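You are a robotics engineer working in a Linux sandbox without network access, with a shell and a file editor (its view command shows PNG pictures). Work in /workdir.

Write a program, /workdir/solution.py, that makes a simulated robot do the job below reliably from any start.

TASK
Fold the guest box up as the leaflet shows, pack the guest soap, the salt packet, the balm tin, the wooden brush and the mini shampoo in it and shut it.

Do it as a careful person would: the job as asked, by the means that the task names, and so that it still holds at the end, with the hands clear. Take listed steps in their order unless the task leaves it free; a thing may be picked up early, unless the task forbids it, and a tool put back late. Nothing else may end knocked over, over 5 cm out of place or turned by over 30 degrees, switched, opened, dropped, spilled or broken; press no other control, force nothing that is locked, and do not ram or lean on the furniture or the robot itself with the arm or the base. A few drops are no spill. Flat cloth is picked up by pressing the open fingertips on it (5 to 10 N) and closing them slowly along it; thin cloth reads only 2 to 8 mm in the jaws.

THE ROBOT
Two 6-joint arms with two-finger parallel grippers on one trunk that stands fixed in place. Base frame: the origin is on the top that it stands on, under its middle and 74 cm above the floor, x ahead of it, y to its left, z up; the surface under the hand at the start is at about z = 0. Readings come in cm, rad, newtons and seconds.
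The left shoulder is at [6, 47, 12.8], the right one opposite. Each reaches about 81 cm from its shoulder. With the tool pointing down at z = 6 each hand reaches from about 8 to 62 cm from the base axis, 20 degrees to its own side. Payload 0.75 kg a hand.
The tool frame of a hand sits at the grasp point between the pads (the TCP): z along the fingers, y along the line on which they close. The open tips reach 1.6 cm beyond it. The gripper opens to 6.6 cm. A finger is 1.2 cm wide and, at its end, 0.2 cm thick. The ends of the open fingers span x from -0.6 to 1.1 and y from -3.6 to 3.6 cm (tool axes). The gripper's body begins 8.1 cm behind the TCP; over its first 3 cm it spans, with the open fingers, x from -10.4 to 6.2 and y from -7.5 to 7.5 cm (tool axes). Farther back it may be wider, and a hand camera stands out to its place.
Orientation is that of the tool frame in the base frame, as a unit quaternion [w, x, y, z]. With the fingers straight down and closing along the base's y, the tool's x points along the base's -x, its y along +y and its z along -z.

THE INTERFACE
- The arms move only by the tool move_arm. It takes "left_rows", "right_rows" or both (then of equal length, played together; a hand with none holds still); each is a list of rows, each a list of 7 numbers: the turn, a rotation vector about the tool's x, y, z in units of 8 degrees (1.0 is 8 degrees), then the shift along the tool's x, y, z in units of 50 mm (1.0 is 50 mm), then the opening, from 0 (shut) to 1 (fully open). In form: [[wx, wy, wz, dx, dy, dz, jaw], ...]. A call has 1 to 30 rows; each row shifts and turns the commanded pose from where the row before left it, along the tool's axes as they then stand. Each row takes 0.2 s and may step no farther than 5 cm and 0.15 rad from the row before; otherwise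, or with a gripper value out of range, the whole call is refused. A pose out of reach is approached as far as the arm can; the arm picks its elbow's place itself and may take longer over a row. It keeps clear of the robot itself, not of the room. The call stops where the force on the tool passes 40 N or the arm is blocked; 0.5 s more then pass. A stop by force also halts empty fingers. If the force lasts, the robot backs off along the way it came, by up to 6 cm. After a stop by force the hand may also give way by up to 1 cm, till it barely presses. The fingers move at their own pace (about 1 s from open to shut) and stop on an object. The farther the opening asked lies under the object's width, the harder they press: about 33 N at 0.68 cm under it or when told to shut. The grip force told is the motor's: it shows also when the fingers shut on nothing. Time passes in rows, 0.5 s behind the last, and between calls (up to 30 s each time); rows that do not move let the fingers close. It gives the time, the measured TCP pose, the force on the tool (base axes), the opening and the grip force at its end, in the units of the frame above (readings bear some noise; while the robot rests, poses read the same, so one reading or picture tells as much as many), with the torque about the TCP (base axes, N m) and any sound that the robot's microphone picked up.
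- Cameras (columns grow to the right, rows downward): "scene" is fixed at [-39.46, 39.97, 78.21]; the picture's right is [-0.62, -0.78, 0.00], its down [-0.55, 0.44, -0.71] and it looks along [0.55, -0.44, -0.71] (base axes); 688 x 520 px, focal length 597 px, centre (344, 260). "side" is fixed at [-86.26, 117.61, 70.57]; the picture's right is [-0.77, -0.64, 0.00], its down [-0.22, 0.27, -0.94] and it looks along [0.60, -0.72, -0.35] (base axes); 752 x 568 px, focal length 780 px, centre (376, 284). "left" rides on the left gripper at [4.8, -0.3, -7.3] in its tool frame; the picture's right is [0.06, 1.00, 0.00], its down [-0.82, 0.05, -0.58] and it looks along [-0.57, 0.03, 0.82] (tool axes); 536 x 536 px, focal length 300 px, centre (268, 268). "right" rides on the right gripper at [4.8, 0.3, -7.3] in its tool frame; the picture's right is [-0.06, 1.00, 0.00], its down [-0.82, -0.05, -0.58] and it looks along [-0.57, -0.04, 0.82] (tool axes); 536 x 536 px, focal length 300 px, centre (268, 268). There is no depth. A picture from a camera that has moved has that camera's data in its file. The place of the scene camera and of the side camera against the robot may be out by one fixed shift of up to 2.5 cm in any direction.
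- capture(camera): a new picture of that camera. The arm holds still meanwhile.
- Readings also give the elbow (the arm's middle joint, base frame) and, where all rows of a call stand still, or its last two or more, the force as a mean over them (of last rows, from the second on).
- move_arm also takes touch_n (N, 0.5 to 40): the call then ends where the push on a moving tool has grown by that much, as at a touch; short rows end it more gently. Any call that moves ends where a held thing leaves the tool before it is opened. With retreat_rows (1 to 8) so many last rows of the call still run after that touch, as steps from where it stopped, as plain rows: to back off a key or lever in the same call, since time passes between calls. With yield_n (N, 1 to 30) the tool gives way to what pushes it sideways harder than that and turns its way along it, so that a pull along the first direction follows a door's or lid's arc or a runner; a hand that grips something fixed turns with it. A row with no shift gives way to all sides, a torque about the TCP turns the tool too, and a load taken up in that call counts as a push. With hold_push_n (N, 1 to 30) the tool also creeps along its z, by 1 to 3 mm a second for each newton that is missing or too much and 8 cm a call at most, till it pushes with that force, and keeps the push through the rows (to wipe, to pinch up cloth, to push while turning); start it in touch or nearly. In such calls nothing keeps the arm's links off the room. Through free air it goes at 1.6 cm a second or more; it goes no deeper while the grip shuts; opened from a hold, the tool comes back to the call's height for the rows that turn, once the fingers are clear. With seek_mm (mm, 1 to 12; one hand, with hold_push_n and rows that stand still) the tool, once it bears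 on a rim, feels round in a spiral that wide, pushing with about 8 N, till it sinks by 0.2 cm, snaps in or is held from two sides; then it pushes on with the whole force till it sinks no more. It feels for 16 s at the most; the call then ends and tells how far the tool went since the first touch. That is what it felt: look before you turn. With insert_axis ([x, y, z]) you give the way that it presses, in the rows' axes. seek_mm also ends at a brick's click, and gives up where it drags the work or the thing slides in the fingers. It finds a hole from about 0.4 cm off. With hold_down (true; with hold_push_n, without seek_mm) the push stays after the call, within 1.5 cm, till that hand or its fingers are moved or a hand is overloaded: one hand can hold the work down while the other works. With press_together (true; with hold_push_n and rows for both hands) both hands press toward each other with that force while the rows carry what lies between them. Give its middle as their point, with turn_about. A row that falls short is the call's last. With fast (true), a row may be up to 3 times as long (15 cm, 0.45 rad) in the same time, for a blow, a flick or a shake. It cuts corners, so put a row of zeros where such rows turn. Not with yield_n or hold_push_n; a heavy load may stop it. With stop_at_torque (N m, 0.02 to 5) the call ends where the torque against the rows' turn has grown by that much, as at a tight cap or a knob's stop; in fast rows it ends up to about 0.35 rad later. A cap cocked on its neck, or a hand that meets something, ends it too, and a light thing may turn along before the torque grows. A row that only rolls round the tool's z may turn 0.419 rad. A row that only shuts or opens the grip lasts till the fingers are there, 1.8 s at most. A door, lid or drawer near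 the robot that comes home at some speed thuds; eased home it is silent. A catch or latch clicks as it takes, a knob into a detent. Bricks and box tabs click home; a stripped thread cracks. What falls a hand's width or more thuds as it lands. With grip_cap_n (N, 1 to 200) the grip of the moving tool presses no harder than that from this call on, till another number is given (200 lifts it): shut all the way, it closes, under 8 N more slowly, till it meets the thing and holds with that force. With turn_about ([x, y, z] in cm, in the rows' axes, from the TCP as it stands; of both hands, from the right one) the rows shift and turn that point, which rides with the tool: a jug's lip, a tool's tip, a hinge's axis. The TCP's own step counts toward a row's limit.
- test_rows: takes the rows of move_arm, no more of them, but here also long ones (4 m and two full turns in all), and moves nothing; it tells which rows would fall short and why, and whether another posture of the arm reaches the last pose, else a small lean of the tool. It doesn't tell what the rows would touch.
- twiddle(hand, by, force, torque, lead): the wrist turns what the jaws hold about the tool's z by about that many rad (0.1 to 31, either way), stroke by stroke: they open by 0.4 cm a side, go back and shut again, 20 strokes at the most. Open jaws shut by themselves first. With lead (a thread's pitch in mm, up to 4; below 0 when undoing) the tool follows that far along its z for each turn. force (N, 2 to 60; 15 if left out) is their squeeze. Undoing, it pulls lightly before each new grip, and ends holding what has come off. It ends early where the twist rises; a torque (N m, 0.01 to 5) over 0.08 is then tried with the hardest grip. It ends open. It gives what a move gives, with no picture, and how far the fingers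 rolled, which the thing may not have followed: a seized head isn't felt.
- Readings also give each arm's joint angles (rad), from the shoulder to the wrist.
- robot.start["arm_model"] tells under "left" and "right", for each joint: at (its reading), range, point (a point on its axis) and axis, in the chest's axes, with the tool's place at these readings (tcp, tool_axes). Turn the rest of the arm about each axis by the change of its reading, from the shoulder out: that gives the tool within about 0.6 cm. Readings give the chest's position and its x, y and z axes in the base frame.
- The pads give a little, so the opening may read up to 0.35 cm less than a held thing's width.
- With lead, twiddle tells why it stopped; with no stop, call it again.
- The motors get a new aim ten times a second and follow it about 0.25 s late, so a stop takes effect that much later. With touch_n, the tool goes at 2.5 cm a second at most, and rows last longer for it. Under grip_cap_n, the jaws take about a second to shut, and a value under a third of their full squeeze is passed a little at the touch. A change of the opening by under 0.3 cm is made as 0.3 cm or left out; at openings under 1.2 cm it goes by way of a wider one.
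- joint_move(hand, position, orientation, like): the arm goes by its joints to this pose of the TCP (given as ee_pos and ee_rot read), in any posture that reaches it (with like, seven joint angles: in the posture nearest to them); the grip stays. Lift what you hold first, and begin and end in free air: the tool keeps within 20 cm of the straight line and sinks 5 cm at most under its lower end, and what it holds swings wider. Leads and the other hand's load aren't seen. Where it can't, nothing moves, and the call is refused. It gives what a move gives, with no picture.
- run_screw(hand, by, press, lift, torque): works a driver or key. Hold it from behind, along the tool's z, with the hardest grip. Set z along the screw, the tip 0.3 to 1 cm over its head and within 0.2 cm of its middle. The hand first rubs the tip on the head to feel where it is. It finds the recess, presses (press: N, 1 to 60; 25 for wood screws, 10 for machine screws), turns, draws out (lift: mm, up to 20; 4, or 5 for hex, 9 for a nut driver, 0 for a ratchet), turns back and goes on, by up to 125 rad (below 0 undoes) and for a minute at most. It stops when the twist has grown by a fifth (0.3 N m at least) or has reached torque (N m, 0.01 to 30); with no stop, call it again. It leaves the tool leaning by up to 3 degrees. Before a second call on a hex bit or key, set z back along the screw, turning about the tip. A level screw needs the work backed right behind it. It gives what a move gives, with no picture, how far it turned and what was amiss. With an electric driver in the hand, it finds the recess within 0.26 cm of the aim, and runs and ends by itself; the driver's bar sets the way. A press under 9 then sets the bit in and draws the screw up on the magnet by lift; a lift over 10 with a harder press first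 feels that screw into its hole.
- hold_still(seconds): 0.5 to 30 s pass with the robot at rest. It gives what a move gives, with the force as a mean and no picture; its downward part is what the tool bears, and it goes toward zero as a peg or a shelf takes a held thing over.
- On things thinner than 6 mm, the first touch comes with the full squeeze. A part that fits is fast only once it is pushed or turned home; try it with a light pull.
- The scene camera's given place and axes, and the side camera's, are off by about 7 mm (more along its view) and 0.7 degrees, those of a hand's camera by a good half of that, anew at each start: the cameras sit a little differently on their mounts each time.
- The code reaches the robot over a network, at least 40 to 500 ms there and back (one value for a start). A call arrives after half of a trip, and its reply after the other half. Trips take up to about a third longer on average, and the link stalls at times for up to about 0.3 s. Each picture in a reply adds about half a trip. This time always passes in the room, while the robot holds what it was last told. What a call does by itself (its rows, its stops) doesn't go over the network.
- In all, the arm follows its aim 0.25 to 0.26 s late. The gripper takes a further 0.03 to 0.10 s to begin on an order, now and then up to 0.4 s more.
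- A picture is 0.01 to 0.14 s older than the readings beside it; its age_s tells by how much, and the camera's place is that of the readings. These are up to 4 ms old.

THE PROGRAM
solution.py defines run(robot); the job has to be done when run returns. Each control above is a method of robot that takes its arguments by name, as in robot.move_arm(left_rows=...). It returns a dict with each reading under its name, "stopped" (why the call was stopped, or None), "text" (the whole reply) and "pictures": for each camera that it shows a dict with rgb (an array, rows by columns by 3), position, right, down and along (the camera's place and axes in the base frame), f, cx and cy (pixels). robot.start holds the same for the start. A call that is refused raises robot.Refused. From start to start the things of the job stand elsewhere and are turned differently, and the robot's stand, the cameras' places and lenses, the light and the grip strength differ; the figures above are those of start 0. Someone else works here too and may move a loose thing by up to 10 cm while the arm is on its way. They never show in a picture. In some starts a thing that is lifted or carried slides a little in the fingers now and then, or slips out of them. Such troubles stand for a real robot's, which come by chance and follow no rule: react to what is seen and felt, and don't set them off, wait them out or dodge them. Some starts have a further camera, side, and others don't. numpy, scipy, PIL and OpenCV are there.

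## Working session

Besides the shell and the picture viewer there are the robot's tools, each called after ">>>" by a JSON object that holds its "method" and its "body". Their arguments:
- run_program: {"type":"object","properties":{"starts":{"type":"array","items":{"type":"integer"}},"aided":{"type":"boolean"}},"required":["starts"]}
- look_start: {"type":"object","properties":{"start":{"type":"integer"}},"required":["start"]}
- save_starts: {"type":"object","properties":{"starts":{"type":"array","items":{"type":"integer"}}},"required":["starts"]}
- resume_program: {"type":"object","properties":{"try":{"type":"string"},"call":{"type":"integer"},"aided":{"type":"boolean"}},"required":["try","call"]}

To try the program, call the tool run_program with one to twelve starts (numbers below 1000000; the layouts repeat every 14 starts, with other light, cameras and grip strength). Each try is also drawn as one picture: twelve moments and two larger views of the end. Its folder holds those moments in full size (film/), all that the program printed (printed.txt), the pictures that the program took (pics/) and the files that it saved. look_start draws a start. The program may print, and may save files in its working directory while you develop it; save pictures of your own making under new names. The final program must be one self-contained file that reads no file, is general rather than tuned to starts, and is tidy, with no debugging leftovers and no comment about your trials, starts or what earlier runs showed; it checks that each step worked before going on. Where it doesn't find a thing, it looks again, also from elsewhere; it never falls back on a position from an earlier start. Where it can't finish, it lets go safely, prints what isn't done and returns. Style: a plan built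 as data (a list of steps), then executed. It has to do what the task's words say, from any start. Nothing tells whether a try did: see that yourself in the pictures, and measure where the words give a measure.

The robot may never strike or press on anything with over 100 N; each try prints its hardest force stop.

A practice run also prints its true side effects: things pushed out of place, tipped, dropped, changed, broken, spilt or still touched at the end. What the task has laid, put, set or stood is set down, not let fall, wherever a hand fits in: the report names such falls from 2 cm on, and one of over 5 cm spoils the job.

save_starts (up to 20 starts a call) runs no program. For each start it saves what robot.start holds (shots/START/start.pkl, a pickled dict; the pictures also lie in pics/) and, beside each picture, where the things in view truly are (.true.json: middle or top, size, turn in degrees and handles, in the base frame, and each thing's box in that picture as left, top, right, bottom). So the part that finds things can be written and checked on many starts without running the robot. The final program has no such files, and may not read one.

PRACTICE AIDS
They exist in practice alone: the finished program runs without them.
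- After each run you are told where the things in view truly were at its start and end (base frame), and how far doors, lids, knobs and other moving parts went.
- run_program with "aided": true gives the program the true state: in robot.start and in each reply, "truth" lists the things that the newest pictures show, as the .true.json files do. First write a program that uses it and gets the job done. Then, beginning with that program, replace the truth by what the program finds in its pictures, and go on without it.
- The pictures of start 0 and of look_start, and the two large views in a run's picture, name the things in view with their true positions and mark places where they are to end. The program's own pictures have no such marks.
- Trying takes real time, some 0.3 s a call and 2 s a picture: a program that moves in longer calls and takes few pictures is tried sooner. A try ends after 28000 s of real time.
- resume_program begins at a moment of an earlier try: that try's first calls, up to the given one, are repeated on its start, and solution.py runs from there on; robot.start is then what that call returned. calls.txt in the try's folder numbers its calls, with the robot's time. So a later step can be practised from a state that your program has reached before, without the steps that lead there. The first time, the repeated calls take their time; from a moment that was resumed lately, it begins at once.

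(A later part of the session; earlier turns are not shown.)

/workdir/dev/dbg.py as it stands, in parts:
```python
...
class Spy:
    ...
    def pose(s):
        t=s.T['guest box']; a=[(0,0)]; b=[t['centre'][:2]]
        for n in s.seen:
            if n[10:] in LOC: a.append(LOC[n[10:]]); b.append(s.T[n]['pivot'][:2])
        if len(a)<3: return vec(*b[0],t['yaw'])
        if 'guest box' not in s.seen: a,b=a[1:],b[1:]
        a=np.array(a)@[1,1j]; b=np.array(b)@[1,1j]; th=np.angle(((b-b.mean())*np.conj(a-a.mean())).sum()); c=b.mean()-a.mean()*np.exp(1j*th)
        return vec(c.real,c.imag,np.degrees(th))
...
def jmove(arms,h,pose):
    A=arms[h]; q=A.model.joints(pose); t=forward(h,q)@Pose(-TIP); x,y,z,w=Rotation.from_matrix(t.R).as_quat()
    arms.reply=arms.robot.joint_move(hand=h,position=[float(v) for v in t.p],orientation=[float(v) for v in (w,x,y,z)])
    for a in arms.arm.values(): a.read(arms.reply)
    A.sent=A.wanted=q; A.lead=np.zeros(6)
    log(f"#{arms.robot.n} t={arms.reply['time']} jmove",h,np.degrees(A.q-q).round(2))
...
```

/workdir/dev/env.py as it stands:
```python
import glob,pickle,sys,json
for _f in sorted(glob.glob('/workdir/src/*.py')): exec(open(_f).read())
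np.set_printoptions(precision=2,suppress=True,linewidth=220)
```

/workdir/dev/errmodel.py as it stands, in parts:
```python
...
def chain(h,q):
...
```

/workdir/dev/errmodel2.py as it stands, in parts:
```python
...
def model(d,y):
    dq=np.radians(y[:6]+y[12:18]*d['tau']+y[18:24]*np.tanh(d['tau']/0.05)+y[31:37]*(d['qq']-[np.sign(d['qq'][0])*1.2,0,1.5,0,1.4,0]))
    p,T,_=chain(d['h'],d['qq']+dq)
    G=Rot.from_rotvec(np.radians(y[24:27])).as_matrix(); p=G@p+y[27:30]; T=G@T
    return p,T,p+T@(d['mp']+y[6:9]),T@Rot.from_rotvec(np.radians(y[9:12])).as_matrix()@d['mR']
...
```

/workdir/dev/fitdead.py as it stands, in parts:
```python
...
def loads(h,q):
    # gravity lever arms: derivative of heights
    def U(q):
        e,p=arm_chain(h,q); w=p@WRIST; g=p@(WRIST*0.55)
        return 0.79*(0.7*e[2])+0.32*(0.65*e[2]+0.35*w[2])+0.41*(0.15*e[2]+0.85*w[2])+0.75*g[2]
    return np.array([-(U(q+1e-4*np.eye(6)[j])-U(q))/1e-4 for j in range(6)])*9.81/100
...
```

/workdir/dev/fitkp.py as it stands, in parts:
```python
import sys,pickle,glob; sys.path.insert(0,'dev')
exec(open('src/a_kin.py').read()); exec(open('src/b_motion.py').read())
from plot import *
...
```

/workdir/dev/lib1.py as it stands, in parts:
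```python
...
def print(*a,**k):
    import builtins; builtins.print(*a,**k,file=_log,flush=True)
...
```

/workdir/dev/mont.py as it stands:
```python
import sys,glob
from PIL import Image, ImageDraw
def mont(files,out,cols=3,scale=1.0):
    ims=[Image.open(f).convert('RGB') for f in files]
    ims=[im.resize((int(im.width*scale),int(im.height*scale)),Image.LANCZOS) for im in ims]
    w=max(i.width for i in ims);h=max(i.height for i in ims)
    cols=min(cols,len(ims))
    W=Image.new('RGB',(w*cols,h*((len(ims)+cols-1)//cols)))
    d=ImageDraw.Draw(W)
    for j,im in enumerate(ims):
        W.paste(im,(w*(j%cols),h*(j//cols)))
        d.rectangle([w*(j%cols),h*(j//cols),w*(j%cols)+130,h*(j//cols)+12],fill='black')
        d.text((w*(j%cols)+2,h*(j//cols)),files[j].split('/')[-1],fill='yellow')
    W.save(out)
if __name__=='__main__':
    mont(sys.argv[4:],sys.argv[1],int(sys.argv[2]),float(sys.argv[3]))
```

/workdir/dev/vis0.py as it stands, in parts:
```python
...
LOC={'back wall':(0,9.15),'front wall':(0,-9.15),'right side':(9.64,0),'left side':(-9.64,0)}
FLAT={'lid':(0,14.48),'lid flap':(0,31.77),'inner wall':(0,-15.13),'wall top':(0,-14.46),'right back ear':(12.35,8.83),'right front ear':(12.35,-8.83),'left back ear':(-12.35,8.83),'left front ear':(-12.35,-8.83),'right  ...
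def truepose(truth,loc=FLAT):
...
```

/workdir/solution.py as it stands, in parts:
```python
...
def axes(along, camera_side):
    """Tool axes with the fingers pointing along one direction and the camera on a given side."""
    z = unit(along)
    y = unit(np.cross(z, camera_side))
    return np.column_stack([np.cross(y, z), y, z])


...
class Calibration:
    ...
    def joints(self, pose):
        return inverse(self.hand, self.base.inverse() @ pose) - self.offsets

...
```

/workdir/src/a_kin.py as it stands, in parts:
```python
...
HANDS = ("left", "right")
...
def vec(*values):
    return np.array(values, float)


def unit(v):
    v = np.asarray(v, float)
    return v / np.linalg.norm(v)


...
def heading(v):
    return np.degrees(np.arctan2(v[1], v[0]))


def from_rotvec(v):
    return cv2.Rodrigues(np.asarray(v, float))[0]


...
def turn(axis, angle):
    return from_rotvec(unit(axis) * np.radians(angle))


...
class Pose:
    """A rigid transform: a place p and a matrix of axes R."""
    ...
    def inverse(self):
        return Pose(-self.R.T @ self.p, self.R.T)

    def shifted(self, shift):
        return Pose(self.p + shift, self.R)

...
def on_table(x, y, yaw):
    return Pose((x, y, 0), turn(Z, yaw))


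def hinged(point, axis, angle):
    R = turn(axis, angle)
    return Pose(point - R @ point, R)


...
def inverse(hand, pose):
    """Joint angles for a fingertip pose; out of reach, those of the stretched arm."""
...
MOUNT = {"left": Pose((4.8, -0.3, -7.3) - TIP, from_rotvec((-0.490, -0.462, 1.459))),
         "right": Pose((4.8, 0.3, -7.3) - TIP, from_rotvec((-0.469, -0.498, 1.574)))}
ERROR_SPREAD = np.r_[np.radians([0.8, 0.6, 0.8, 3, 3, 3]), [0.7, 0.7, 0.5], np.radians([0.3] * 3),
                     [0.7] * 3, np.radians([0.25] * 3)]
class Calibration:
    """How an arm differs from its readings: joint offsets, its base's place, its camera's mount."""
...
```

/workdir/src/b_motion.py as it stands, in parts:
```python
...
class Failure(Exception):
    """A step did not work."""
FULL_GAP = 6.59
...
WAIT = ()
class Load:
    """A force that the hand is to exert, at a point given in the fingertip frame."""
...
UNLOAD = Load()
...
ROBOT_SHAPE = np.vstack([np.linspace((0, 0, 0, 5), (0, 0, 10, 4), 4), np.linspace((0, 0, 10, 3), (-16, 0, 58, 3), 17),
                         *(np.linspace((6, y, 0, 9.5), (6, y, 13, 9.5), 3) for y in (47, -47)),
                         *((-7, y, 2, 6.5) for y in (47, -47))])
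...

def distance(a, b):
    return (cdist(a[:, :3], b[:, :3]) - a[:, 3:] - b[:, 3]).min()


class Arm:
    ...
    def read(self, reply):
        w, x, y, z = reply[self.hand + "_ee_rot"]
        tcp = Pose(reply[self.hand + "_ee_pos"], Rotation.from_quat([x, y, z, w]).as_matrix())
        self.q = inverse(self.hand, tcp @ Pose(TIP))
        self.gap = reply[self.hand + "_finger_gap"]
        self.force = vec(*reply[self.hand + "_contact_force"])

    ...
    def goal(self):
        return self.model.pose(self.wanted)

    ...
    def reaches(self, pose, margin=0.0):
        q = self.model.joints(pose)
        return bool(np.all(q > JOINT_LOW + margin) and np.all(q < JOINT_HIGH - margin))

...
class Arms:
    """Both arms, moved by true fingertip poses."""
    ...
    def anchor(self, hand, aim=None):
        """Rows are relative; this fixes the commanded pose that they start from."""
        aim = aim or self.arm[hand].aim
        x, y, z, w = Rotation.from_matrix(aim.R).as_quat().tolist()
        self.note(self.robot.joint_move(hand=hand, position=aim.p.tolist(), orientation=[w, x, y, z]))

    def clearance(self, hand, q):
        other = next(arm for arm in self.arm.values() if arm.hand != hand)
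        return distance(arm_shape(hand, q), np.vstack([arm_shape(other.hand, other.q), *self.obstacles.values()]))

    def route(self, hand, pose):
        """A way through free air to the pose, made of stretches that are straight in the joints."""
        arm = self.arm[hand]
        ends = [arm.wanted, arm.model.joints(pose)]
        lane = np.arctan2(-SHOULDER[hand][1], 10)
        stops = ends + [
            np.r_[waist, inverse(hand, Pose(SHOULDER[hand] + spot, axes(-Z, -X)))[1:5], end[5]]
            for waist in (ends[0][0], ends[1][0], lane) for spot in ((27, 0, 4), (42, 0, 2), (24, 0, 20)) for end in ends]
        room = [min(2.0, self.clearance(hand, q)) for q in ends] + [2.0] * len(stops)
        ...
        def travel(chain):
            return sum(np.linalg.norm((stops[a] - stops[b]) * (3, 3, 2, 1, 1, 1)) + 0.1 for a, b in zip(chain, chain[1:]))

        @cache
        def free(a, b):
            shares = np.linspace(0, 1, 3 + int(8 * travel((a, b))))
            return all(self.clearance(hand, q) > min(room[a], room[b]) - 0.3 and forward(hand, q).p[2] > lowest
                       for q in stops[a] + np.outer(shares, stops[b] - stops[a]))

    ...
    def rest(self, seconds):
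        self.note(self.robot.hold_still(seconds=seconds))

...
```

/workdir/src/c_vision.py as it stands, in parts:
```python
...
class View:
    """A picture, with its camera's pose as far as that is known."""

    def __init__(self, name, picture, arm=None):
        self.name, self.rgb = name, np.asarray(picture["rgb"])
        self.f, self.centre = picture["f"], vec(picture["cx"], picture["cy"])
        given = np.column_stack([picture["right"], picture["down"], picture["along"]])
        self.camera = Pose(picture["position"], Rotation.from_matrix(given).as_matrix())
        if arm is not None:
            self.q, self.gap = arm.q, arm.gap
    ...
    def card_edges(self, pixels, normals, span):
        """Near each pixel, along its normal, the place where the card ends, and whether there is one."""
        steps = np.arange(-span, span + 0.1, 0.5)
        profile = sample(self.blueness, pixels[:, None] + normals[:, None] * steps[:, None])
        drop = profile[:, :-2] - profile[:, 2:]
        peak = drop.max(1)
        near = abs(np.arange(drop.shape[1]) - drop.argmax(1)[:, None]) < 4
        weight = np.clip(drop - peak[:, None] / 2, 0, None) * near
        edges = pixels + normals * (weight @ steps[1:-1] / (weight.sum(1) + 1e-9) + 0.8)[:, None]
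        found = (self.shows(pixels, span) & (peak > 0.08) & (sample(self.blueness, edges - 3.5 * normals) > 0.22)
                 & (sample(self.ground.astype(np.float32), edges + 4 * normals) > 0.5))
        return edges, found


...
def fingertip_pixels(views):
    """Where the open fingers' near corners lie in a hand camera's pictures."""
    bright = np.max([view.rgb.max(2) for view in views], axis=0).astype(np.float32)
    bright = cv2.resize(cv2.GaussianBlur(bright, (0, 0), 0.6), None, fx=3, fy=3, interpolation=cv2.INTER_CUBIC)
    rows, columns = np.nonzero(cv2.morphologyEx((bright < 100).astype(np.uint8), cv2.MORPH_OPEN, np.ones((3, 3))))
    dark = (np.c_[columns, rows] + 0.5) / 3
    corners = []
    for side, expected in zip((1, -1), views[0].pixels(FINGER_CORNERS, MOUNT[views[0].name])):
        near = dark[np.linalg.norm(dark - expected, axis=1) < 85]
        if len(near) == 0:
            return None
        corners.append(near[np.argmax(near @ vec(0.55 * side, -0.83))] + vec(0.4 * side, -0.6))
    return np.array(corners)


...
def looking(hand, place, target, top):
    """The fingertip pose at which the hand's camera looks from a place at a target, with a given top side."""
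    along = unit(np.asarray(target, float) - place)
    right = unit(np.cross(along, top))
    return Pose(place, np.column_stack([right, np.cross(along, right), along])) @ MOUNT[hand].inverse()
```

```bash
cd /workdir && mkdir -p old && cp -r src old/src1 && cp dev/dbg.py old/dbg1.py && git init -q 2>/dev/null; rm src/c_vision.py src/d_fold.py
cat > src/c_model.py <<'E'
# ---------------------------------------------------------------- the box

CARD = 0.3
WALL = 5.31                             # from the base's creases to the top of the walls


class Panel:
    """A panel of the flat blank. Its first and last corner lie on the crease that joins it to its parent."""

    def __init__(self, parent, corners, cut):
        self.parent, self.cut = parent, cut     # cut: the corners at which a cut edge begins
        self.corners = np.c_[corners, np.full(len(corners), CARD / 2)]
        middle = (self.corners[0] + self.corners[-1]) / 2
        across = unit(np.cross(self.corners[-1] - self.corners[0], Z))
        outward = across * np.sign((self.corners.mean(0) - middle) @ across)
        self.crease = Pose(middle, turn(Z, heading(outward)))
        self.width = ((self.corners - middle) @ outward).max()


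def blank_panels():
    def strip(parent, near, far, cut=(0, 2)):
        return Panel(parent, [near, far, far * vec(-1, 1), near * vec(-1, 1)], cut)

    panels = {"base": strip(None, (9.64, -9.15), (9.64, 9.15), ()),
              "front": strip("base", (9.64, -9.15), (9.64, -14.46)),
              "rim": strip("front", (9.37, -14.46), (9.37, -15.13)),
              "inner": strip("rim", (9.37, -15.13), (9.08, -20.25), (0, 1, 2)),
              "back": strip("base", (9.64, 9.15), (9.64, 14.48)),
              "lid": strip("back", (9.2, 14.48), (9.2, 31.77), ()),
              "flap": strip("lid", (8.68, 31.77), (7.53, 36.2), (0, 1, 2))}
    for side, mirror in (("right ", vec(1, 1)), ("left ", vec(-1, 1))):
        wall = [(9.64, -8.83), (14.95, -8.83), (14.95, 8.83), (9.64, 8.83)] * mirror
        ear = [(14.76, 8.83), (14.76, 12.8), (13.73, 14.83), (9.9, 14.83), (9.9, 8.83)] * mirror
        wing = [(9.2, 14.99), (10.42, 15.36), (11.81, 16.71), (12.86, 18.32), (13.68, 19.97), (13.68, 29.22),
                (9.2, 31.03)] * mirror
        panels[side + "wall"] = Panel("base", wall, (1,))
        panels[side + "back ear"] = Panel(side + "wall", ear, (0, 1))
        panels[side + "front ear"] = Panel(side + "wall", ear * (1, -1), (0, 1))
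        panels[side + "wing"] = Panel("lid", wing, range(6))
    return panels


PANELS = blank_panels()


class Box:
    """The state of the box: the base's place (x, y, yaw) and the angle of each crease."""

    def __init__(self, place, angles=None):
        self.place = vec(*place)
        self.pose = on_table(*place)
        self.angles = dict.fromkeys(PANELS, 0.0) | (angles or {})
        self.frames = {None: self.pose}

    def frame(self, name):
        """The transform that takes a panel from the flat blank to where it is now."""
        if name not in self.frames:
            panel, angle = PANELS[name], self.angles[name]
            parent = self.frame(panel.parent)
            self.frames[name] = parent @ hinged(panel.crease.p, -panel.crease.R[:, 1], angle) if angle else parent
        return self.frames[name]

    def crease(self, name, shift=(0, 0)):
        """A frame on a panel's crease, shifted from its middle: x points out over the unfolded panel, z up."""
        return self.frame(PANELS[name].parent) @ PANELS[name].crease.shifted((*shift, 0))

    def patches(self, eye):
        """The polygons to be seen from a point, with their colour: 1 for printed faces, 0 for cut edges."""
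        faces, edges = [], []
        for name, panel in PANELS.items():
            corners, normal = self.frame(name) @ panel.corners, self.frame(name).R[:, 2]
            skin = normal * np.copysign(CARD / 2, (eye - corners[0]) @ normal)
            faces.append((corners + skin, 1))
            if normal[2] < 0.8:
                both = np.vstack([corners + skin, corners[::-1] - skin])
                edges += [(both[[k, k + 1, -k - 2, -k - 1]], 0) for k in panel.cut if min(corners[k:k + 2, 2]) > 2]
        return faces + edges


E
cat > src/d_vision.py <<'E'
# ---------------------------------------------------------------- pictures

def ramp(values, low, high):
    return np.clip((values - low) / (high - low), 0, 1)


def sample(image, pixels):
    return map_coordinates(image, [pixels[..., 1] - 0.5, pixels[..., 0] - 0.5], order=1, mode="nearest")


class View:
    """A picture, with its camera's pose as far as that is known."""

    def __init__(self, name, picture, arm=None):
        self.name, self.rgb = name, np.asarray(picture["rgb"])
        self.f, self.centre = picture["f"], vec(picture["cx"], picture["cy"])
        given = np.column_stack([picture["right"], picture["down"], picture["along"]])
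        self.camera = Pose(picture["position"], Rotation.from_matrix(given).as_matrix())
        if arm is not None:
            self.q, self.camera = arm.q, arm.model.camera(arm.q)
        self.smooth = cv2.GaussianBlur(self.rgb, (0, 0), 0.7).astype(np.float32)
        red, blue = self.smooth[..., 0], self.smooth[..., 2]
        self.blueness = (blue - red) / (blue + red + 25)
        self.lit = ramp(self.smooth.max(2), 70, 100)        # the robot is dark, and may hide anything
        self.card = ramp(self.blueness, 0.17, 0.27) - ramp(self.blueness, 0.17, 0.07) * self.lit

    def pixels(self, points, camera=None):
        camera = camera or self.camera
        local = (points - camera.p) @ camera.R
        return local[..., :2] / np.maximum(local[..., 2:], 0.5) * self.f + self.centre

    def shows(self, pixels, margin=3):
        size = vec(*self.rgb.shape[1::-1])
        return np.all((pixels > margin) & (pixels < size - margin), axis=-1)

    def silhouette(self, patches):
        mask = np.zeros(self.rgb.shape[:2], np.uint8)
        pixels = ((self.pixels(np.vstack([corners for corners, _ in patches])) - 0.5) * 16).astype(np.int32)
        for corners, colour in patches:
            cv2.fillConvexPoly(mask, pixels[:len(corners)], colour, shift=4)
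            pixels = pixels[len(corners):]
        return mask

    def support(self, patches, evidence):
        """The sum of the evidence (1 for, -1 against) over the pixels that the patches cover."""
        mask = self.silhouette(patches)
        return cv2.mean(evidence, mask)[0] * cv2.countNonZero(mask)


def climb(score, guess, spread, rounds=18):
    """Find where the score is highest, by a cloud of trials that moves and shrinks toward its best."""
    random = np.random.default_rng(0)
    mean, covariance = vec(*guess), np.diag(np.square(spread))
    for _ in range(rounds):
        trials = random.multivariate_normal(mean, covariance, 16 + 6 * len(mean))
        best = trials[np.argsort([-score(trial) for trial in trials])[:len(trials) // 4]]
        covariance = 0.5 * covariance + 0.5 * (best - mean).T @ (best - mean) / len(best)
        mean = best.mean(0)
    return mean


def box_support(views, box):
    return sum(view.support(box.patches(view.camera.p), view.card) for view in views)


def fit_box(views, box, ranges=None, spread=1.5, rounds=18):
    """Fit the box's place to the views, and those of its angles for which a range is given."""
    ranges = ranges or {}
    low, high = np.reshape(list(ranges.values()), (-1, 2)).T

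    def state(x):
        return Box(x[:3], box.angles | dict(zip(ranges, np.clip(x[3:], low, high) if len(x) > 3 else ())))

    def score(x):
        return box_support(views, state(x))

    box = state(climb(score, box.place, vec(1, 1, 3) * spread, rounds))
    for name, (first, last) in ranges.items():
        box = max((Box(box.place, box.angles | {name: angle}) for angle in np.arange(first, last + 1, 1.5)),
                  key=lambda trial: box_support(views, trial))
    if ranges:
        box = state(climb(score, [*box.place, *map(box.angles.get, ranges)], [0.2, 0.2, 0.6] + [2.5] * len(ranges), 12))
    return box


def find_blank(view):
    """The flat blank's place, from no knowledge but that it lies on the table within the arms' reach."""
    trials = [Box((x, y, yaw)) for x in range(-5, 50, 5) for y in range(-50, 51, 5) for yaw in range(-180, 180, 20)]
    trials.sort(key=lambda trial: -box_support([view], trial))
    return max((fit_box([view], trial, spread=2.5) for trial in trials[:6]), key=lambda box: box_support([view], box))


# ---------------------------------------------------------------- calibration on the flat blank

OUTLINE = np.array([
    (0, -20.25), (3.6, -20.25), (3.7, -20.56), (6.9, -20.56), (7.0, -20.25), (9.08, -20.25), (9.37, -15.13),
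    (9.37, -14.46), (9.9, -14.83), (13.73, -14.83), (14.76, -12.8), (14.76, -8.83), (14.95, -8.83),
    (14.95, 8.83), (14.76, 8.83), (14.76, 12.8), (13.73, 14.83), (9.9, 14.83), (9.2, 14.99), (10.42, 15.36),
    (11.81, 16.71), (12.86, 18.32), (13.68, 19.97), (13.68, 29.22), (9.24, 31.03), (9.24, 31.77),
    (8.68, 31.8), (7.53, 36.2), (0, 36.2)])


def outline_samples(spacing=0.5):
    """Points on the flat blank's outline and their outward normals."""
    points, normals = [], []
    for a, b in zip(OUTLINE, OUTLINE[1:]):
        length = np.linalg.norm(b - a)
        count = int(length / spacing) if length > 0.9 else 0
        for k in range(count):
            points.append([*(a + (b - a) * (k + 0.5) / count), CARD])
            normals.append([(b - a)[1] / length, (a - b)[0] / length, 0])
    mirror = vec(-1, 1, 1)
    return np.r_[points, points * mirror], np.r_[normals, normals * mirror]


EDGE, EDGE_NORMALS = outline_samples()


def card_edges(view, pixels, normals, span):
    """Near each pixel, along its normal, the place where the card ends, and whether there is one."""
    steps = np.arange(-span, span + 0.1, 0.5)
    profile = sample(view.blueness, pixels[:, None] + normals[:, None] * steps[:, None])
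    drop = profile[:, :-2] - profile[:, 2:]
    peak = drop.max(1)
    near = abs(np.arange(drop.shape[1]) - drop.argmax(1)[:, None]) < 4
    weight = np.clip(drop - peak[:, None] / 2, 0, None) * near
    edges = pixels + normals * (weight @ steps[1:-1] / (weight.sum(1) + 1e-9) + 0.8)[:, None]
    found = (view.shows(pixels, span) & (peak > 0.08) & (sample(view.card, edges - 3.5 * normals) > 0.5)
             & (sample(view.card, edges + 4 * normals) < -0.8))
    return edges, found


def match_blank(view, blank):
    """Match the flat blank's outline in a view. Gives the outline's points, their pixels and normals."""
    camera = fit_box([view], blank, spread=2.5).pose.inverse() @ view.camera

    def moved(x):
        return Pose(camera.p + x[:3], from_rotvec(x[3:] / 30) @ camera.R)

    x = np.zeros(6)
    for span in (10, 6, 4, 3):
        points = EDGE.copy()
        points[((moved(x).p - EDGE) * EDGE_NORMALS).sum(1) > 0, 2] = 0.18
        pixels = view.pixels(points, moved(x))
        along = view.pixels(points + 0.05 * np.cross(EDGE_NORMALS, Z), moved(x)) - pixels
        normals = np.c_[along[:, 1], -along[:, 0]] / (np.linalg.norm(along, axis=1)[:, None] + 1e-9)
        edges, found = card_edges(view, pixels, normals, span)
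        if found.sum() < 50:
            return None
        points, edges, normals = points[found], edges[found], normals[found]
        fit = least_squares(lambda x: np.r_[((view.pixels(points, moved(x)) - edges) * normals).sum(1), 0.25 * x],
                            x, loss="soft_l1", f_scale=0.7)
        x = fit.x
    good = abs(fit.fun[:-6]) < 1.0
    return (points[good], edges[good], normals[good]) if good.mean() > 0.7 else None


def outline_misfit(view, camera, match):
    points, edges, normals = match
    return ((view.pixels(points, camera) - edges) * normals).sum(1) / 2


FINGER_CORNERS = np.array([(0.5, -3.34, 0), (0.5, 3.34, 0)])


def fingertip_pixels(views):
    """Where the open fingers' near corners lie in a hand camera's pictures."""
    bright = np.max([view.rgb.max(2) for view in views], axis=0).astype(np.float32)
    bright = cv2.resize(cv2.GaussianBlur(bright, (0, 0), 0.6), None, fx=3, fy=3, interpolation=cv2.INTER_CUBIC)
    rows, columns = np.nonzero(cv2.morphologyEx((bright < 100).astype(np.uint8), cv2.MORPH_OPEN, np.ones((3, 3))))
    dark = (np.c_[columns, rows] + 0.5) / 3
    corners = []
    for side, expected in zip((1, -1), views[0].pixels(FINGER_CORNERS, MOUNT[views[0].name])):
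        near = dark[np.linalg.norm(dark - expected, axis=1) < 85]
        if len(near) == 0:
            raise Failure("the fingertips do not show in the hand's pictures")
        corners.append(near[np.argmax(near @ vec(0.55 * side, -0.83))] + vec(0.4 * side, -0.6))
    return np.array(corners)


def fit_calibration(surveys, models):
    """Fit the arms' errors and the blank's places to surveys: pairs of a place and a list of (view, match)."""
    own = {hand: [view for _, seen in surveys for view, _ in seen if view.name == hand] for hand in HANDS}
    tips = {hand: fingertip_pixels(views) for hand, views in own.items() if views}
    count = 3 * len(surveys)

    def unpack(x):
        errors = x[count:].reshape(-1, 18) * ERROR_SPREAD
        return x[:count].reshape(-1, 3), {hand: Calibration(hand, e) for hand, e in zip(tips, errors)}

    def misfit(x):
        places, fitted = unpack(x)
        outlines = [outline_misfit(view, on_table(*place).inverse() @ fitted[view.name].camera(view.q), match)
                    for place, (_, seen) in zip(places, surveys) for view, match in seen]
        fingers = [(own[hand][0].pixels(FINGER_CORNERS, fitted[hand].mount) - tips[hand]).ravel() for hand in tips]
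        return np.concatenate([x[count:], *outlines, *fingers])

    start = np.concatenate([place for place, _ in surveys] + [models[hand].values / ERROR_SPREAD for hand in tips])
    return unpack(least_squares(misfit, start, loss="soft_l1", f_scale=2, max_nfev=25).x)


def fit_camera(view, blank, match):
    """A fixed camera's pose from its picture of the flat blank."""
    def moved(x):
        return Pose(view.camera.p + 1.5 * x[:3], from_rotvec(np.radians(0.7) * x[3:]) @ view.camera.R)

    def misfit(x):
        return np.r_[x, outline_misfit(view, blank.pose.inverse() @ moved(x), match)]

    return moved(least_squares(misfit, np.zeros(6), loss="soft_l1", f_scale=2).x)


def looking(hand, place, target, top):
    """The fingertip pose at which the hand's camera looks from a place at a target, with a given top side."""
    along = unit(np.asarray(target, float) - place)
    right = unit(np.cross(along, top))
    return Pose(place, np.column_stack([right, np.cross(along, right), along])) @ MOUNT[hand].inverse()


E
cat > tmp/t1.py <<'E'
exec(open('/workdir/dev/env.py').read())
import time
for s in range(14):
    st=pickle.load(open(f'/workdir/shots/{s}/start.pkl','rb'))
    v=View('scene',st['pictures']['scene']); t=time.time(); b=find_blank(v)
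    T=[x for x in (lambda d:d if isinstance(d,list) else d['things'])(json.load(open(f'/workdir/shots/{s}/pics/000_scene.true.json'))) if x['name']=='guest box']
    m=match_blank(v,b)
    print(s,b.place,T and (T[0]['centre'],T[0]['yaw']),round(time.time()-t,1),m and len(m[0]))
E
python3 tmp/t1.py
```

```text
0 [  7.84 -19.74  -6.18] ([6.9, -17.6, 0.2], -6.0) 5.5 257
1 [ 19.92 -32.22 170.29] ([18.8, -30.7, 0.2], 170.0) 5.2 212
2 [  9.72 -25.24  37.59] ([10.4, -22.3, 0.2], 37.0) 5.2 264
3 [ 13.72 -19.58  10.76] ([13.0, -17.2, 0.2], 10.0) 5.7 267
4 [  7.14 -19.94  11.07] ([8.0, -21.7, 0.2], 10.0) 5.9 234
5 [  7.05 -20.15  14.71] ([6.8, -19.9, 0.2], 14.0) 5.6 233
6 [ 10.67 -14.3   -6.19] ([7.6, -16.8, 0.2], -6.0) 5.7 256
7 [  7.31 -19.44   5.54] ([7.2, -19.6, 0.2], 5.0) 5.7 283
8 [ 12.42 -21.06  17.53] ([11.7, -19.9, 0.2], 18.0) 5.7 261
9 [  8.03 -21.14   6.53] ([8.6, -19.5, 0.2], 7.0) 5.6 284
10 [  6.09 -18.65  -6.16] ([5.6, -17.5, 0.2], -6.0) 5.8 256
11 [  6.29 -19.05 -24.85] ([5.6, -18.9, 0.2], -25.0) 5.5 218
12 [  5.04 -18.21   6.83] ([4.4, -18.3, 0.2], 7.0) 5.5 285
13 [ 13.36 -13.86  -5.9 ] ([11.5, -15.9, 0.2], -5.0) 5.5 214
```

```bash
cd /workdir && python3 - <<'E'
import re
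p='src/b_motion.py'; s=open(p).read()
s=s.replace('''def distance(a, b):''','''def joint_travel(a, b):
    return np.linalg.norm((a - b) * (3, 3, 2, 1, 1, 1))


def distance(a, b):''')
s=s.replace('''            return sum(np.linalg.norm((stops[a] - stops[b]) * (3, 3, 2, 1, 1, 1)) + 0.1 for a, b in zip(chain, chain[1:]))
''','''            return sum(joint_travel(stops[a], stops[b]) + 0.1 for a, b in zip(chain, chain[1:]))
''')
s=s.replace('''    def route(self, hand, pose):''','''    def free(self, hand, pose, room=1.0):
        arm = self.arm[hand]
        return arm.reaches(pose, 0.03) and self.clearance(hand, arm.model.joints(pose)) > room

    def nearest(self, hand, poses):
        """Of the poses that the hand is free to take, the one that it comes to soonest."""
        arm, poses = self.arm[hand], [pose for pose in poses if self.free(hand, pose)]
        if not poses:
            raise Failure(f"the {hand} hand has no room")
        return min(poses, key=lambda pose: joint_travel(arm.model.joints(pose), arm.wanted))

    def route(self, hand, pose):''')
open(p,'w').write(s)
p='src/d_vision.py'; s=open(p).read()
s=s.replace('''    """The fingertip pose at which the hand's camera looks from a place at a target, with a given top side."""
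    along = unit(np.asarray(target, float) - place)
    right = unit(np.cross(along, top))
    return Pose(place, np.column_stack([right, np.cross(along, right), along])) @ MOUNT[hand].inverse()
''','''    """The fingertip pose at which the hand's camera, at a place, sees a target between the fingertips."""
    along = unit(vec(*target) - place)
    right = unit(np.cross(along, top))
    camera = Pose(place, np.column_stack([right, np.cross(along, right), along]) @ turn(X, -12))
    return camera @ MOUNT[hand].inverse()
''')
open(p,'w').write(s)
E
cat > src/e_job.py <<'E'
# ---------------------------------------------------------------- the robot and what it knows

PARKED = {"left": vec(-0.9, -0.55, 1.55, 0, 1.9, 0), "right": vec(0.9, -0.55, 1.55, 0, 1.9, 0)}


class Job:
    def __init__(self, robot):
        self.arms = Arms(robot)
        self.box = None
        self.scene_camera = None
        self.surveys = []

    def picture(self, name):
        view = View(name, self.arms.robot.capture(camera=name)["pictures"][name], self.arms.arm.get(name))
        if name == "scene" and self.scene_camera:
            view.camera = self.scene_camera
        return view

    def move(self, hand, *way, **options):
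        if not self.arms.move({hand: way}, **options):
            raise Failure(f"the {hand} arm was stopped")

    def fly(self, hand, pose, jaw=WAIT):
        self.move(hand, jaw, *self.arms.route(hand, pose))

    def park(self, hand):
        self.fly(hand, self.arms[hand].model.pose(PARKED[hand]))

    def view_from(self, hand, place, target, tops=range(0, 360, 20)):
        poses = [looking(hand, place, target, turn(Z, top) @ X) for top in tops]
        self.fly(hand, self.arms.nearest(hand, poses), FULL_GAP)
        self.arms.rest(0.5)
        return self.picture(hand)


E
cat > src/f_steps.py <<'E'
# ---------------------------------------------------------------- getting ready

# Camera places and headings of the picture's top for the calibration.
SURVEY = {"right": [((14, -22, 24), -10), ((18, -14, 23), -130), ((12, -6, 25), 110), ((20, -25, 24), 150),
                    ((15, -2, 24), 50), ((4, -26, 24), 170), ((-4, -20, 23), 20), ((2, -16, 23), -100)],
          "left": [((14, 16, 25), 5), ((18, 8, 24), 130), ((13, 0, 25), -110), ((17, -8, 23), 180),
                   ((15, -6, 24), -40), ((6, 22, 25), -150)]}


def clear_view(job):
    for hand in HANDS:
        job.arms.anchor(hand)
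        job.park(hand)
    job.box = find_blank(job.picture("scene"))


def calibrate(job, viewpoints):
    """Learn the arms' errors and the scene camera's pose from pictures of the flat blank."""
    seen = []
    for hand, stations in viewpoints.items():
        for place, top in stations:
            target = job.box.pose @ (Y * np.clip(0.7 * (job.box.pose.inverse() @ place)[1], -4, 22))
            if job.arms.free(hand, looking(hand, place, target, turn(Z, top) @ X)):
                view = job.view_from(hand, place, target, [top])
                seen.append((view, match_blank(view, job.box)))
        job.park(hand)
        if sum(view.name == hand and match is not None for view, match in seen) < 2:
            raise Failure(f"the {hand} camera does not see the blank")
    job.surveys.append((job.box.place, [pair for pair in seen if pair[1]]))
    places, models = fit_calibration(job.surveys, {hand: job.arms[hand].model for hand in HANDS})
    for hand, model in models.items():
        job.arms[hand].model = model
    scene = job.picture("scene")
    job.box, match = Box(places[-1]), match_blank(scene, job.box)
    if match is None:
        raise Failure("the scene camera does not see the blank")
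    job.scene_camera = fit_camera(scene, job.box, match)


def press(job, hand, point, R, force):
    """Press the card on the table with the shut fingers."""
    touch = Pose(point + Z * (0.23 + 0.5 * abs(R[2, 0]) + 0.2 * abs(R[2, 1])), R)
    job.fly(hand, touch.shifted(9 * Z), 0.0)
    job.move(hand, touch.shifted(Z), touch.shifted(-0.35 * Z), WAIT, WAIT)
    job.move(hand, touch.shifted(Z * (job.arms[hand].pose.p - touch.p)), Load(-force / 2 * Z), Load(-force * Z))


def lift_off(job, hand):
    job.move(hand, Load(-4 * Z), UNLOAD, job.arms[hand].goal.shifted(9 * Z))


OVERHANG = vec(-8.6, -21, 0)            # a crease here has its panel out over the table's rear edge


def rear_wall(box):
    return min(("left wall", "right wall"), key=lambda name: box.crease(name).p[0])


def drag_blank(job):
    """Slide the flat blank under a fingertip till a side wall overhangs the table."""
    for _ in range(5):
        shift = (OVERHANG - job.box.crease(rear_wall(job.box)).p) * (1, 1, 0)
        if np.linalg.norm(shift) < 0.9:
            return
        press(job, "right", job.box.pose @ (5 * Y) + 2 * unit(shift), axes(-Z, -X), 11)
        end = job.arms["right"].goal.shifted(1.1 * shift)
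        job.move("right", (end, Load(11 * (0.35 * unit(shift) - Z))), pace=1.0)
        lift_off(job, "right")
        job.park("right")
        job.box = find_blank(job.picture("scene"))
    raise Failure("the blank does not slide")


def survey_dev(job):
    for hand, side in (("left", 1), ("right", -1)):
        for place, target in (((18, 28, 40), (24, 22, 0)), ((30, 42, 36), (38, 36, 0))):
            job.view_from(hand, vec(*place) * (1, side, 1), vec(*target) * (1, side, 1))
        job.park(hand)


E
cat > src/g_plan.py <<'E'
# ---------------------------------------------------------------- the plan

PLAN = [
    ("find the blank", clear_view),
    ("calibrate the right arm", calibrate, {"right": SURVEY["right"][:5]}),
    ("slide the blank to the table's edge", drag_blank),
    ("calibrate both arms", calibrate, {"right": SURVEY["right"][5:], "left": SURVEY["left"]}),
    ("survey", survey_dev),
]


def run(robot):
    job = Job(robot)
    for name, action, *arguments in PLAN:
        action(job, *arguments)
E
cat > dev/dbg.py <<'E'
import pickle, builtins, os, traceback, time, base64, zlib
np.set_printoptions(precision=2,suppress=True,linewidth=220)
_log=open('log.txt','w')
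def log(*a): builtins.print(*a,file=_log,flush=True)
def fm(v,n=1): return ' '.join(f'{x:.{n}f}' for x in v)
LOC={'back wall':(0,9.15),'front wall':(0,-9.15),'right side':(9.64,0),'left side':(-9.64,0)}
TN={'right side':'right wall','left side':'left wall','front wall':'front','wall top':'rim','inner wall':'inner','back wall':'back','lid flap':'flap','right lid wing':'right wing','left lid wing':'left wing'}
AB={'right wall':'RS','left wall':'LS','front':'FW','rim':'WT','inner':'IW','back':'BW','lid':'L','flap':'LF','right wing':'RW','left wing':'LW','right back ear':'RBE','left back ear':'LBE','right front ear':'RFE','left front ear':'LFE'}
class Spy:
    def __init__(s,robot,n=0):
        s.r=robot; s.start=robot.start; s.Refused=robot.Refused; s.n=n; s.T={}; s.seen=set(); s.note(robot.start)
    def note(s,r,fresh=True):
        if fresh: s.seen=set()
        for t in r.get('truth') or []: s.T[t['name']]=t; s.seen.add(t['name'])
    def pose(s):
        t=s.T['guest box']; a=[(0,0)]; b=[t['centre'][:2]]
        for n in s.seen:
            if n[10:] in LOC: a.append(LOC[n[10:]]); b.append(s.T[n]['pivot'][:2])
        if len(a)<3: return vec(*b[0],t['yaw'])
        if 'guest box' not in s.seen: a,b=a[1:],b[1:]
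        a=np.array(a)@[1,1j]; b=np.array(b)@[1,1j]; th=np.angle(((b-b.mean())*np.conj(a-a.mean())).sum()); c=b.mean()-a.mean()*np.exp(1j*th)
        return vec(c.real,c.imag,np.degrees(th))
    def angles(s): return {TN.get(n[10:],n[10:]):s.T[n]['now'] for n in sorted(s.seen) if 'now' in s.T[n]}
    def state(s):
        if 'guest box' not in s.T: return ''
        t=s.T['guest box']; A=s.angles(); old=s.__dict__.setdefault('old',{})
        ch=[n for n in A if abs(A[n]-old.get(n,0))>1.2]; old.update({n:A[n] for n in ch})
        return (f"| {fm(s.pose())} "+(f"tilt {t['tilt']} " if t['tilt'] else '') if 'guest box' in s.seen else '| ')+' '.join(f"{AB[n]}={A[n]:.0f}" for n in ch)
    def __getattr__(s,name):
        def call(**kw):
            try: r=getattr(s.r,name)(**kw)
            except s.r.Refused as e: log('   REFUSED',name,str(e)[:200]); raise
            s.n+=1
            if name=='test_rows': return r
            s.note(r,name!='capture')
            if name!='capture':
                extra=[l for l in r['text'].split('\n') if not l.startswith(('time','left_','right_','chest','left joints','right joints','stops so far'))]
                if extra: log(f'   !! #{s.n}',[e[:170] for e in extra])
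            return r
        return call
_move=Arms.move
VERBOSE=[]; FRAME=[Pose()]
def _logged(s,ways,*a,**k):
    ok=_move(s,ways,*a,**k); F=FRAME[0].inverse()
    for i,h in enumerate(ways if VERBOSE or not ok else []):
        A=s[h]
        log(f"  #{s.robot.n} {h[0]} at",fm(F@A.pose.p),'err',fm(F.R@(A.pose.p-A.goal.p)),'F',fm(F.R@A.force,0),'gap',A.gap,round(s.reply[h+'_grasp_force']),s.robot.state() if i==0 else '')
    return ok
Arms.move=_logged
_picture=Job.picture
def _saved(job,name):
    v=_picture(job,name); spy=job.arms.robot
    cv2.imwrite(f'c{spy.n:03d}_{name}.png',v.rgb[...,::-1])
    META[spy.n]=dict(name=name,f=v.f,c=v.centre,p=v.camera.p,R=v.camera.R,q=getattr(v,'q',None),T={n:spy.T[n] for n in spy.seen},all=dict(spy.T),G=GAUGE[0],place=spy.pose() if 'guest box' in spy.T else None,angles=spy.angles(),box=job.box and (job.box.place,job.box.angles))
    return v
META={}; GAUGE=[vec(0,0,0)]
Job.picture=_saved
def flat(P): return vec(*P.p[:2],heading(P.R[:,0]))
def compare(job):
    spy=job.arms.robot
    if not job.box: return ''
    if 'guest box' not in spy.T: return 'est '+fm(job.box.place)+' '+' '.join(f'{AB[n]}={a:.0f}' for n,a in job.box.angles.items() if abs(a)>1 and not 86<a<93)
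    A=spy.angles()
    return 'd '+fm(flat((on_table(*GAUGE[0])@on_table(*spy.pose())).inverse()@job.box.pose),2)+' '+' '.join(f'{AB[n]}{job.box.angles[n]-A[n]:+.0f}' for n in A if abs(job.box.angles[n]-A[n])>1.5)+' '+spy.state()
def plain(o):
    if isinstance(o,Pose): return ('Pose',o.p,o.R)
    if isinstance(o,Box): return ('Box',o.place,o.angles)
    if isinstance(o,dict): return {k:plain(v) for k,v in o.items()}
    return o
def rich(o):
    if isinstance(o,tuple) and len(o) and isinstance(o[0],str) and o[0] in ('Pose','Box'): return globals()[o[0]](*o[1:])
    if isinstance(o,dict): return {k:rich(v) for k,v in o.items()}
    return o
def dump(job):
    return dict(job=plain({k:v for k,v in job.__dict__.items() if k not in ('arms','surveys')}),obst=job.arms.obstacles,G=GAUGE[0],n=job.arms.robot.n,T=job.arms.robot.T,
        arms={h:dict(values=A.model.values,sent=A.sent,wanted=A.wanted,trend=A.trend,jaw=A.jaw,load=None if A.load is UNLOAD else (A.load.force,A.load.point)) for h,A in job.arms.arm.items()})
def restore(job,d):
    job.__dict__.update(rich(d['job'])); job.arms.obstacles=d['obst']|{'robot':ROBOT_SHAPE}; GAUGE[0]=d['G']; spy=job.arms.robot; spy.n=d['n']
    if spy.T: spy.T=d['T']|spy.T
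    for h,a in d['arms'].items():
        A=job.arms[h]; A.model=Calibration(h,a['values']); A.sent,A.wanted,A.trend,A.jaw=a['sent'],a['wanted'],a['trend'],a['jaw']; A.load=UNLOAD if a['load'] is None else Load(*a['load'])
        job.arms.anchor(h)
STATE=None; FIRST=0; LAST=99; LOUD=()
def perform_dev(job,step):
    name,action,*arguments=step; action(job,*arguments)
def run(robot):
    job=Job(Spy(robot)); spy=job.arms.robot; S={}
    if STATE: restore(job,pickle.loads(zlib.decompress(base64.b64decode(STATE))))
    try:
        for k,step in list(enumerate(PLAN))[FIRST:LAST+1]:
            S[k]=pickle.dumps(dump(job)); VERBOSE[:]=[1]*(k in LOUD); t=time.process_time()
            globals().get('perform',perform_dev)(job,step)
            if step[1] is calibrate and 'guest box' in spy.T: GAUGE[0]=flat(job.box.pose@on_table(*spy.pose()).inverse()); log('  gauge',fm(GAUGE[0],2),[len(m[0]) for v,m in job.surveys[-1][1]])
            log(f"{k} #{spy.n} {job.arms.reply['time']:.0f}s {step[0][:26]}:",compare(job))
        S[k+1]=pickle.dumps(dump(job))
    except Failure as e: log('FAIL',k,step[0],f'#{spy.n}',e,spy.state())
    except Exception: log(traceback.format_exc())
    pickle.dump(S,open('states.pkl','wb')); pickle.dump(META,open('meta.pkl','wb'))
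E
cat > dev/mk <<'E'
#!/usr/bin/env python3
"""mk [run step] [--last N] [--loud a,b] ; stdin (if -) = extra code"""
import sys,glob,pickle,base64,zlib,argparse,py_compile
p=argparse.ArgumentParser(); p.add_argument('run',nargs='?'); p.add_argument('step',nargs='?',type=int); p.add_argument('--last',type=int,default=99); p.add_argument('--first',type=int); p.add_argument('--loud',default=''); p.add_argument('-x',action='store_true')
a=p.parse_args()
s=''.join(open(f).read() for f in sorted(glob.glob('/workdir/src/*.py')))+open('/workdir/dev/dbg.py').read()+f'LAST={a.last}; LOUD=[{a.loud}]\n'
if a.run:
    b=pickle.load(open(f'/workdir/runs/{a.run}/states.pkl','rb'))[a.step]
    s+=f'FIRST={a.step if a.first is None else a.first}; STATE={base64.b64encode(zlib.compress(b))!r}\n'; print('resume',a.run,'call',pickle.loads(b)['n'])
if a.x: s+=sys.stdin.read()
open('/workdir/solution.py','w').write(s); py_compile.compile('/workdir/solution.py',doraise=True)
E
chmod +x dev/mk; cat > dev/lg <<'E'
#!/bin/bash
# lg [n folders] [grep pattern]
cd /workdir; d=$(ls -d runs/*/ | sort -V | tail -${1:-1}); for x in $d; do echo $x; cut -c1-240 $x/log.txt | grep -E "${2:-.}"; done
E
dev/mk
```

```text
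(no output)
```

>>> {"method": "run_program", "body": {"starts": [1,2], "aided": true}}

```text
start 1: the program ran to its end; ended at 235 s after 92 calls; force stops 0; side effects: none; picture: runs/083_start1/film.png
truly, at the start (base frame, cm): guest box middle [18.8, -30.7, 0.2], turned 170.0 degrees; guest soap middle [33.1, -52.6, 1.1], turned 125.0 degrees; guest box inside top [18.8, -30.9, 0.3], turned 170.0 degrees; salt packet middle [14.8, 25.1, 1.1], turned 39.0 degrees; balm tin middle [47.2, -42.8, 1.0], turned 15.0 degrees; wooden brush middle [24.3, 2.1, 1.1], turned -104.0 degrees; mini shampoo middle [20.7, 12.3, 1.1], turned -44.0 degrees; pocket tissue pack middle [54.0, 37.0, 5.3], turned -98.0 degrees; guest box left back ear middle [28.9, -44.4, 0.2], turned to 0.0 degrees (shut 90.0, open 0.0); guest box left side middle [30.9, -32.8, 0.2], turned to 0.0 degrees (shut 90.0, open 0.0); guest box back wall middle [16.8, -42.3, 0.2], turned to -0.0 degrees (shut 90.0, open 0.0); guest box left lid wing middle [25.9, -55.8, 0.2], turned to 0.0 degrees (shut 90.0, open 0.0); guest box left front ear middle [32.9, -21.2, 0.2], turned to -0.0 degrees (shut 90.0, open 0.0); bath salts jar middle [55.0, -54.0, 5.5], turned -90.0 degrees; guest box lid middle [14.8, -53.5, 0.2], turned to 0.0 degrees (shut 90.0, open 0.0); guest box front wall middle [20.8, -19.0, 0.2], turned to -0.0 degrees (shut 90.0, open 0.0)
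truly, at the end (base frame, cm): guest box middle [0.4, -21.7, 0.2], turned 174.0 degrees; guest soap middle [33.1, -52.6, 1.1], turned 125.0 degrees; guest box inside top [0.4, -21.8, 0.3], turned 174.0 degrees; salt packet middle [14.8, 25.1, 1.1], turned 39.0 degrees; balm tin middle [47.2, -42.8, 1.0], turned 15.0 degrees; wooden brush middle [24.3, 2.1, 1.1], turned -104.0 degrees; mini shampoo middle [20.7, 12.3, 1.1], turned -44.0 degrees; guest box left back ear middle [11.5, -34.6, 0.2], turned to 0.1 degrees (shut 90.0, open 0.0); guest box left side middle [12.7, -22.9, 0.2], turned to 0.2 degrees (shut 90.0, open 0.0); guest box left lid wing middle [9.3, -46.1, 0.2], turned to 0.1 degrees (shut 90.0, open 0.0); guest box back wall middle [-0.8, -33.4, 0.2], turned to -0.0 degrees (shut 90.0, open 0.0); guest box left front ear middle [13.8, -11.2, 0.2], turned to 0.2 degrees (shut 90.0, open 0.0)
truly, parts that move: guest box left back ear turns from 90 (shut) to 0 (open) degrees: 0 at the start, 0 to 0.1 on the way, 0.1 at the end; guest box left side turns from 90 (shut) to 0 (open) degrees: 0 at the start, 0 to 0.2 on the way, 0.2 at the end; guest box back wall turns from 90 (shut) to 0 (open) degrees: -0 at the start, -0 to 0.1 on the way, -0 at the end; guest box left lid wing turns from 90 (shut) to 0 (open) degrees: 0 at the start, 0 to 0.1 on the way, 0.1 at the end; guest box left front ear turns from 90 (shut) to 0 (open) degrees: -0 at the start, -0 to 0.2 on the way, 0.2 at the end; guest box lid turns from 90 (shut) to 0 (open) degrees: 0 at the start, -0.1 to 0 on the way, -0 at the end; guest box front wall turns from 90 (shut) to 0 (open) degrees: -0 at the start, -0 to -0 on the way, 0 at the end; guest box right side turns from 90 (shut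) to 0 (open) degrees: 0 at the start, 0 to 0.1 on the way, 0.1 at the end

start 2: the program ran to its end; ended at 215 s after 85 calls; force stops 0; side effects: none; picture: runs/083_start2/film.png
truly, at the start (base frame, cm): guest box middle [10.4, -22.3, 0.2], turned 37.0 degrees; guest soap middle [36.4, -51.0, 1.1], turned 17.0 degrees; guest box inside top [10.3, -22.1, 0.3], turned 37.0 degrees; salt packet middle [29.4, 37.9, 1.1], turned -19.0 degrees; balm tin middle [21.6, -50.4, 1.0], turned 171.0 degrees; wooden brush middle [8.1, 33.4, 1.1], turned -156.0 degrees; mini shampoo middle [7.3, 18.3, 1.1], turned -63.0 degrees; guest box leaflet middle [40.2, 0.5, 13.3], turned -94.0 degrees; guest box right back ear middle [13.2, -5.5, 0.2], turned to 0.0 degrees (shut 90.0, open 0.0); guest box right side middle [20.2, -14.9, 0.2], turned to 0.0 degrees (shut 90.0, open 0.0); guest box inner wall middle [21.1, -36.5, 0.2], turned to -0.0 degrees (shut 90.0, open 0.0); guest box wall top middle [19.3, -34.1, 0.2], turned to -0.0 degrees (shut 90.0, open 0.0); guest box right lid wing middle [5.3, 3.3, 0.2], turned to 0.0 degrees (shut 90.0, open 0.0); guest box right front ear middle [27.3, -24.3, 0.2], turned to -0.0 degrees (shut 90.0, open 0.0); guest box front wall middle [17.5, -31.7, 0.2], turned to -0.0 degrees (shut 90.0, open 0.0); guest box back wall middle [3.3, -12.8, 0.2], turned to -0.0 degrees (shut 90.0, open 0.0)
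truly, at the end (base frame, cm): guest box middle [-1.0, -15.3, 0.2], turned 36.0 degrees; guest soap middle [36.4, -51.0, 1.1], turned 17.0 degrees; guest box inside top [-1.1, -15.1, 0.3], turned 36.0 degrees; salt packet middle [29.4, 37.9, 1.1], turned -19.0 degrees; balm tin middle [21.6, -50.4, 1.0], turned 171.0 degrees; wooden brush middle [8.1, 33.4, 1.1], turned -156.0 degrees; mini shampoo middle [7.3, 18.3, 1.1], turned -63.0 degrees; guest box inner wall middle [9.4, -29.7, 0.2], turned to 0.0 degrees (shut 90.0, open 0.0); guest box wall top middle [7.7, -27.3, 0.2], turned to 0.0 degrees (shut 90.0, open 0.0); guest box front wall middle [6.0, -24.9, 0.2], turned to -0.0 degrees (shut 90.0, open 0.0); guest box right front ear middle [15.9, -17.6, 0.2], turned to -0.0 degrees (shut 90.0, open 0.0); guest box left front ear middle [-4.0, -32.0, 0.2], turned to -0.0 degrees (shut 90.0, open 0.0)
truly, parts that move: guest box right back ear turns from 90 (shut) to 0 (open) degrees: 0 at the start, 0 to 0.2 on the way, 0.2 at the end; guest box right side turns from 90 (shut) to 0 (open) degrees: 0 at the start, 0 to 0.3 on the way, 0.3 at the end; guest box inner wall turns from 90 (shut) to 0 (open) degrees: -0 at the start, -0 to -0 on the way, 0 at the end; guest box wall top turns from 90 (shut) to 0 (open) degrees: -0 at the start, -0 to -0 on the way, 0 at the end; guest box right lid wing turns from 90 (shut) to 0 (open) degrees: 0 at the start, 0 to 0.1 on the way, 0.1 at the end; guest box right front ear turns from 90 (shut) to 0 (open) degrees: -0 at the start, -0 to -0 on the way, -0 at the end; guest box front wall turns from 90 (shut) to 0 (open) degrees: -0 at the start, -0 to 0.2 on the way, -0 at the end; guest box back wall turns from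 90 (shut) to 0 (open) degrees: -0 at the start, -0 to 0.1 on the way, 0 at the end
```

```bash
/workdir/dev/lg 2
```

```text
runs/083_start1/
0 #5 8s find the blank: d -1.46 1.39 0.10  | 18.8 -30.7 170.0 
  gauge 0.62 -0.05 0.24 [169, 176, 220, 103, 178]
1 #24 62s calibrate the right arm: d -0.00 0.00 0.00  | 18.8 -30.7 170.0 
2 #45 120s slide the blank to the tab: d -0.23 0.16 -0.02  | 0.4 -21.7 174.5 
  gauge 1.01 0.02 -0.23 [121, 125, 102, 153, 149, 138, 150, 41, 134]
3 #78 211s calibrate both arms: d -0.00 0.00 -0.00  | 0.4 -21.7 174.5 
4 #92 235s survey: d -0.00 0.00 -0.00  | 0.4 -21.7 174.5 
runs/083_start2/
0 #5 9s find the blank: d -2.31 -1.93 0.60  | 10.4 -22.3 37.0 
  gauge 0.49 0.02 -0.68 [112, 146, 140, 78, 86]
1 #24 62s calibrate the right arm: d 0.00 0.00 0.00  | 10.4 -22.3 37.0 
2 #38 101s slide the blank to the tab: d -0.20 -0.28 -0.45  | -1.0 -15.3 36.0 
  gauge 0.04 -0.06 -0.39 [100, 104, 108, 170, 173, 175, 135, 198, 175]
3 #71 192s calibrate both arms: d 0.00 -0.00 -0.00  | -1.0 -15.3 36.0 
4 #85 215s survey: d 0.00 -0.00 -0.00  | -1.0 -15.3 36.0 
```

```bash
cd /workdir && python3 dev/mont.py tmp/m.png 5 0.7 $(ls runs/083_start1/c0*.png | tail -5) $(ls runs/083_start2/c0*.png | tail -5)
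```

```text
(no output)
```

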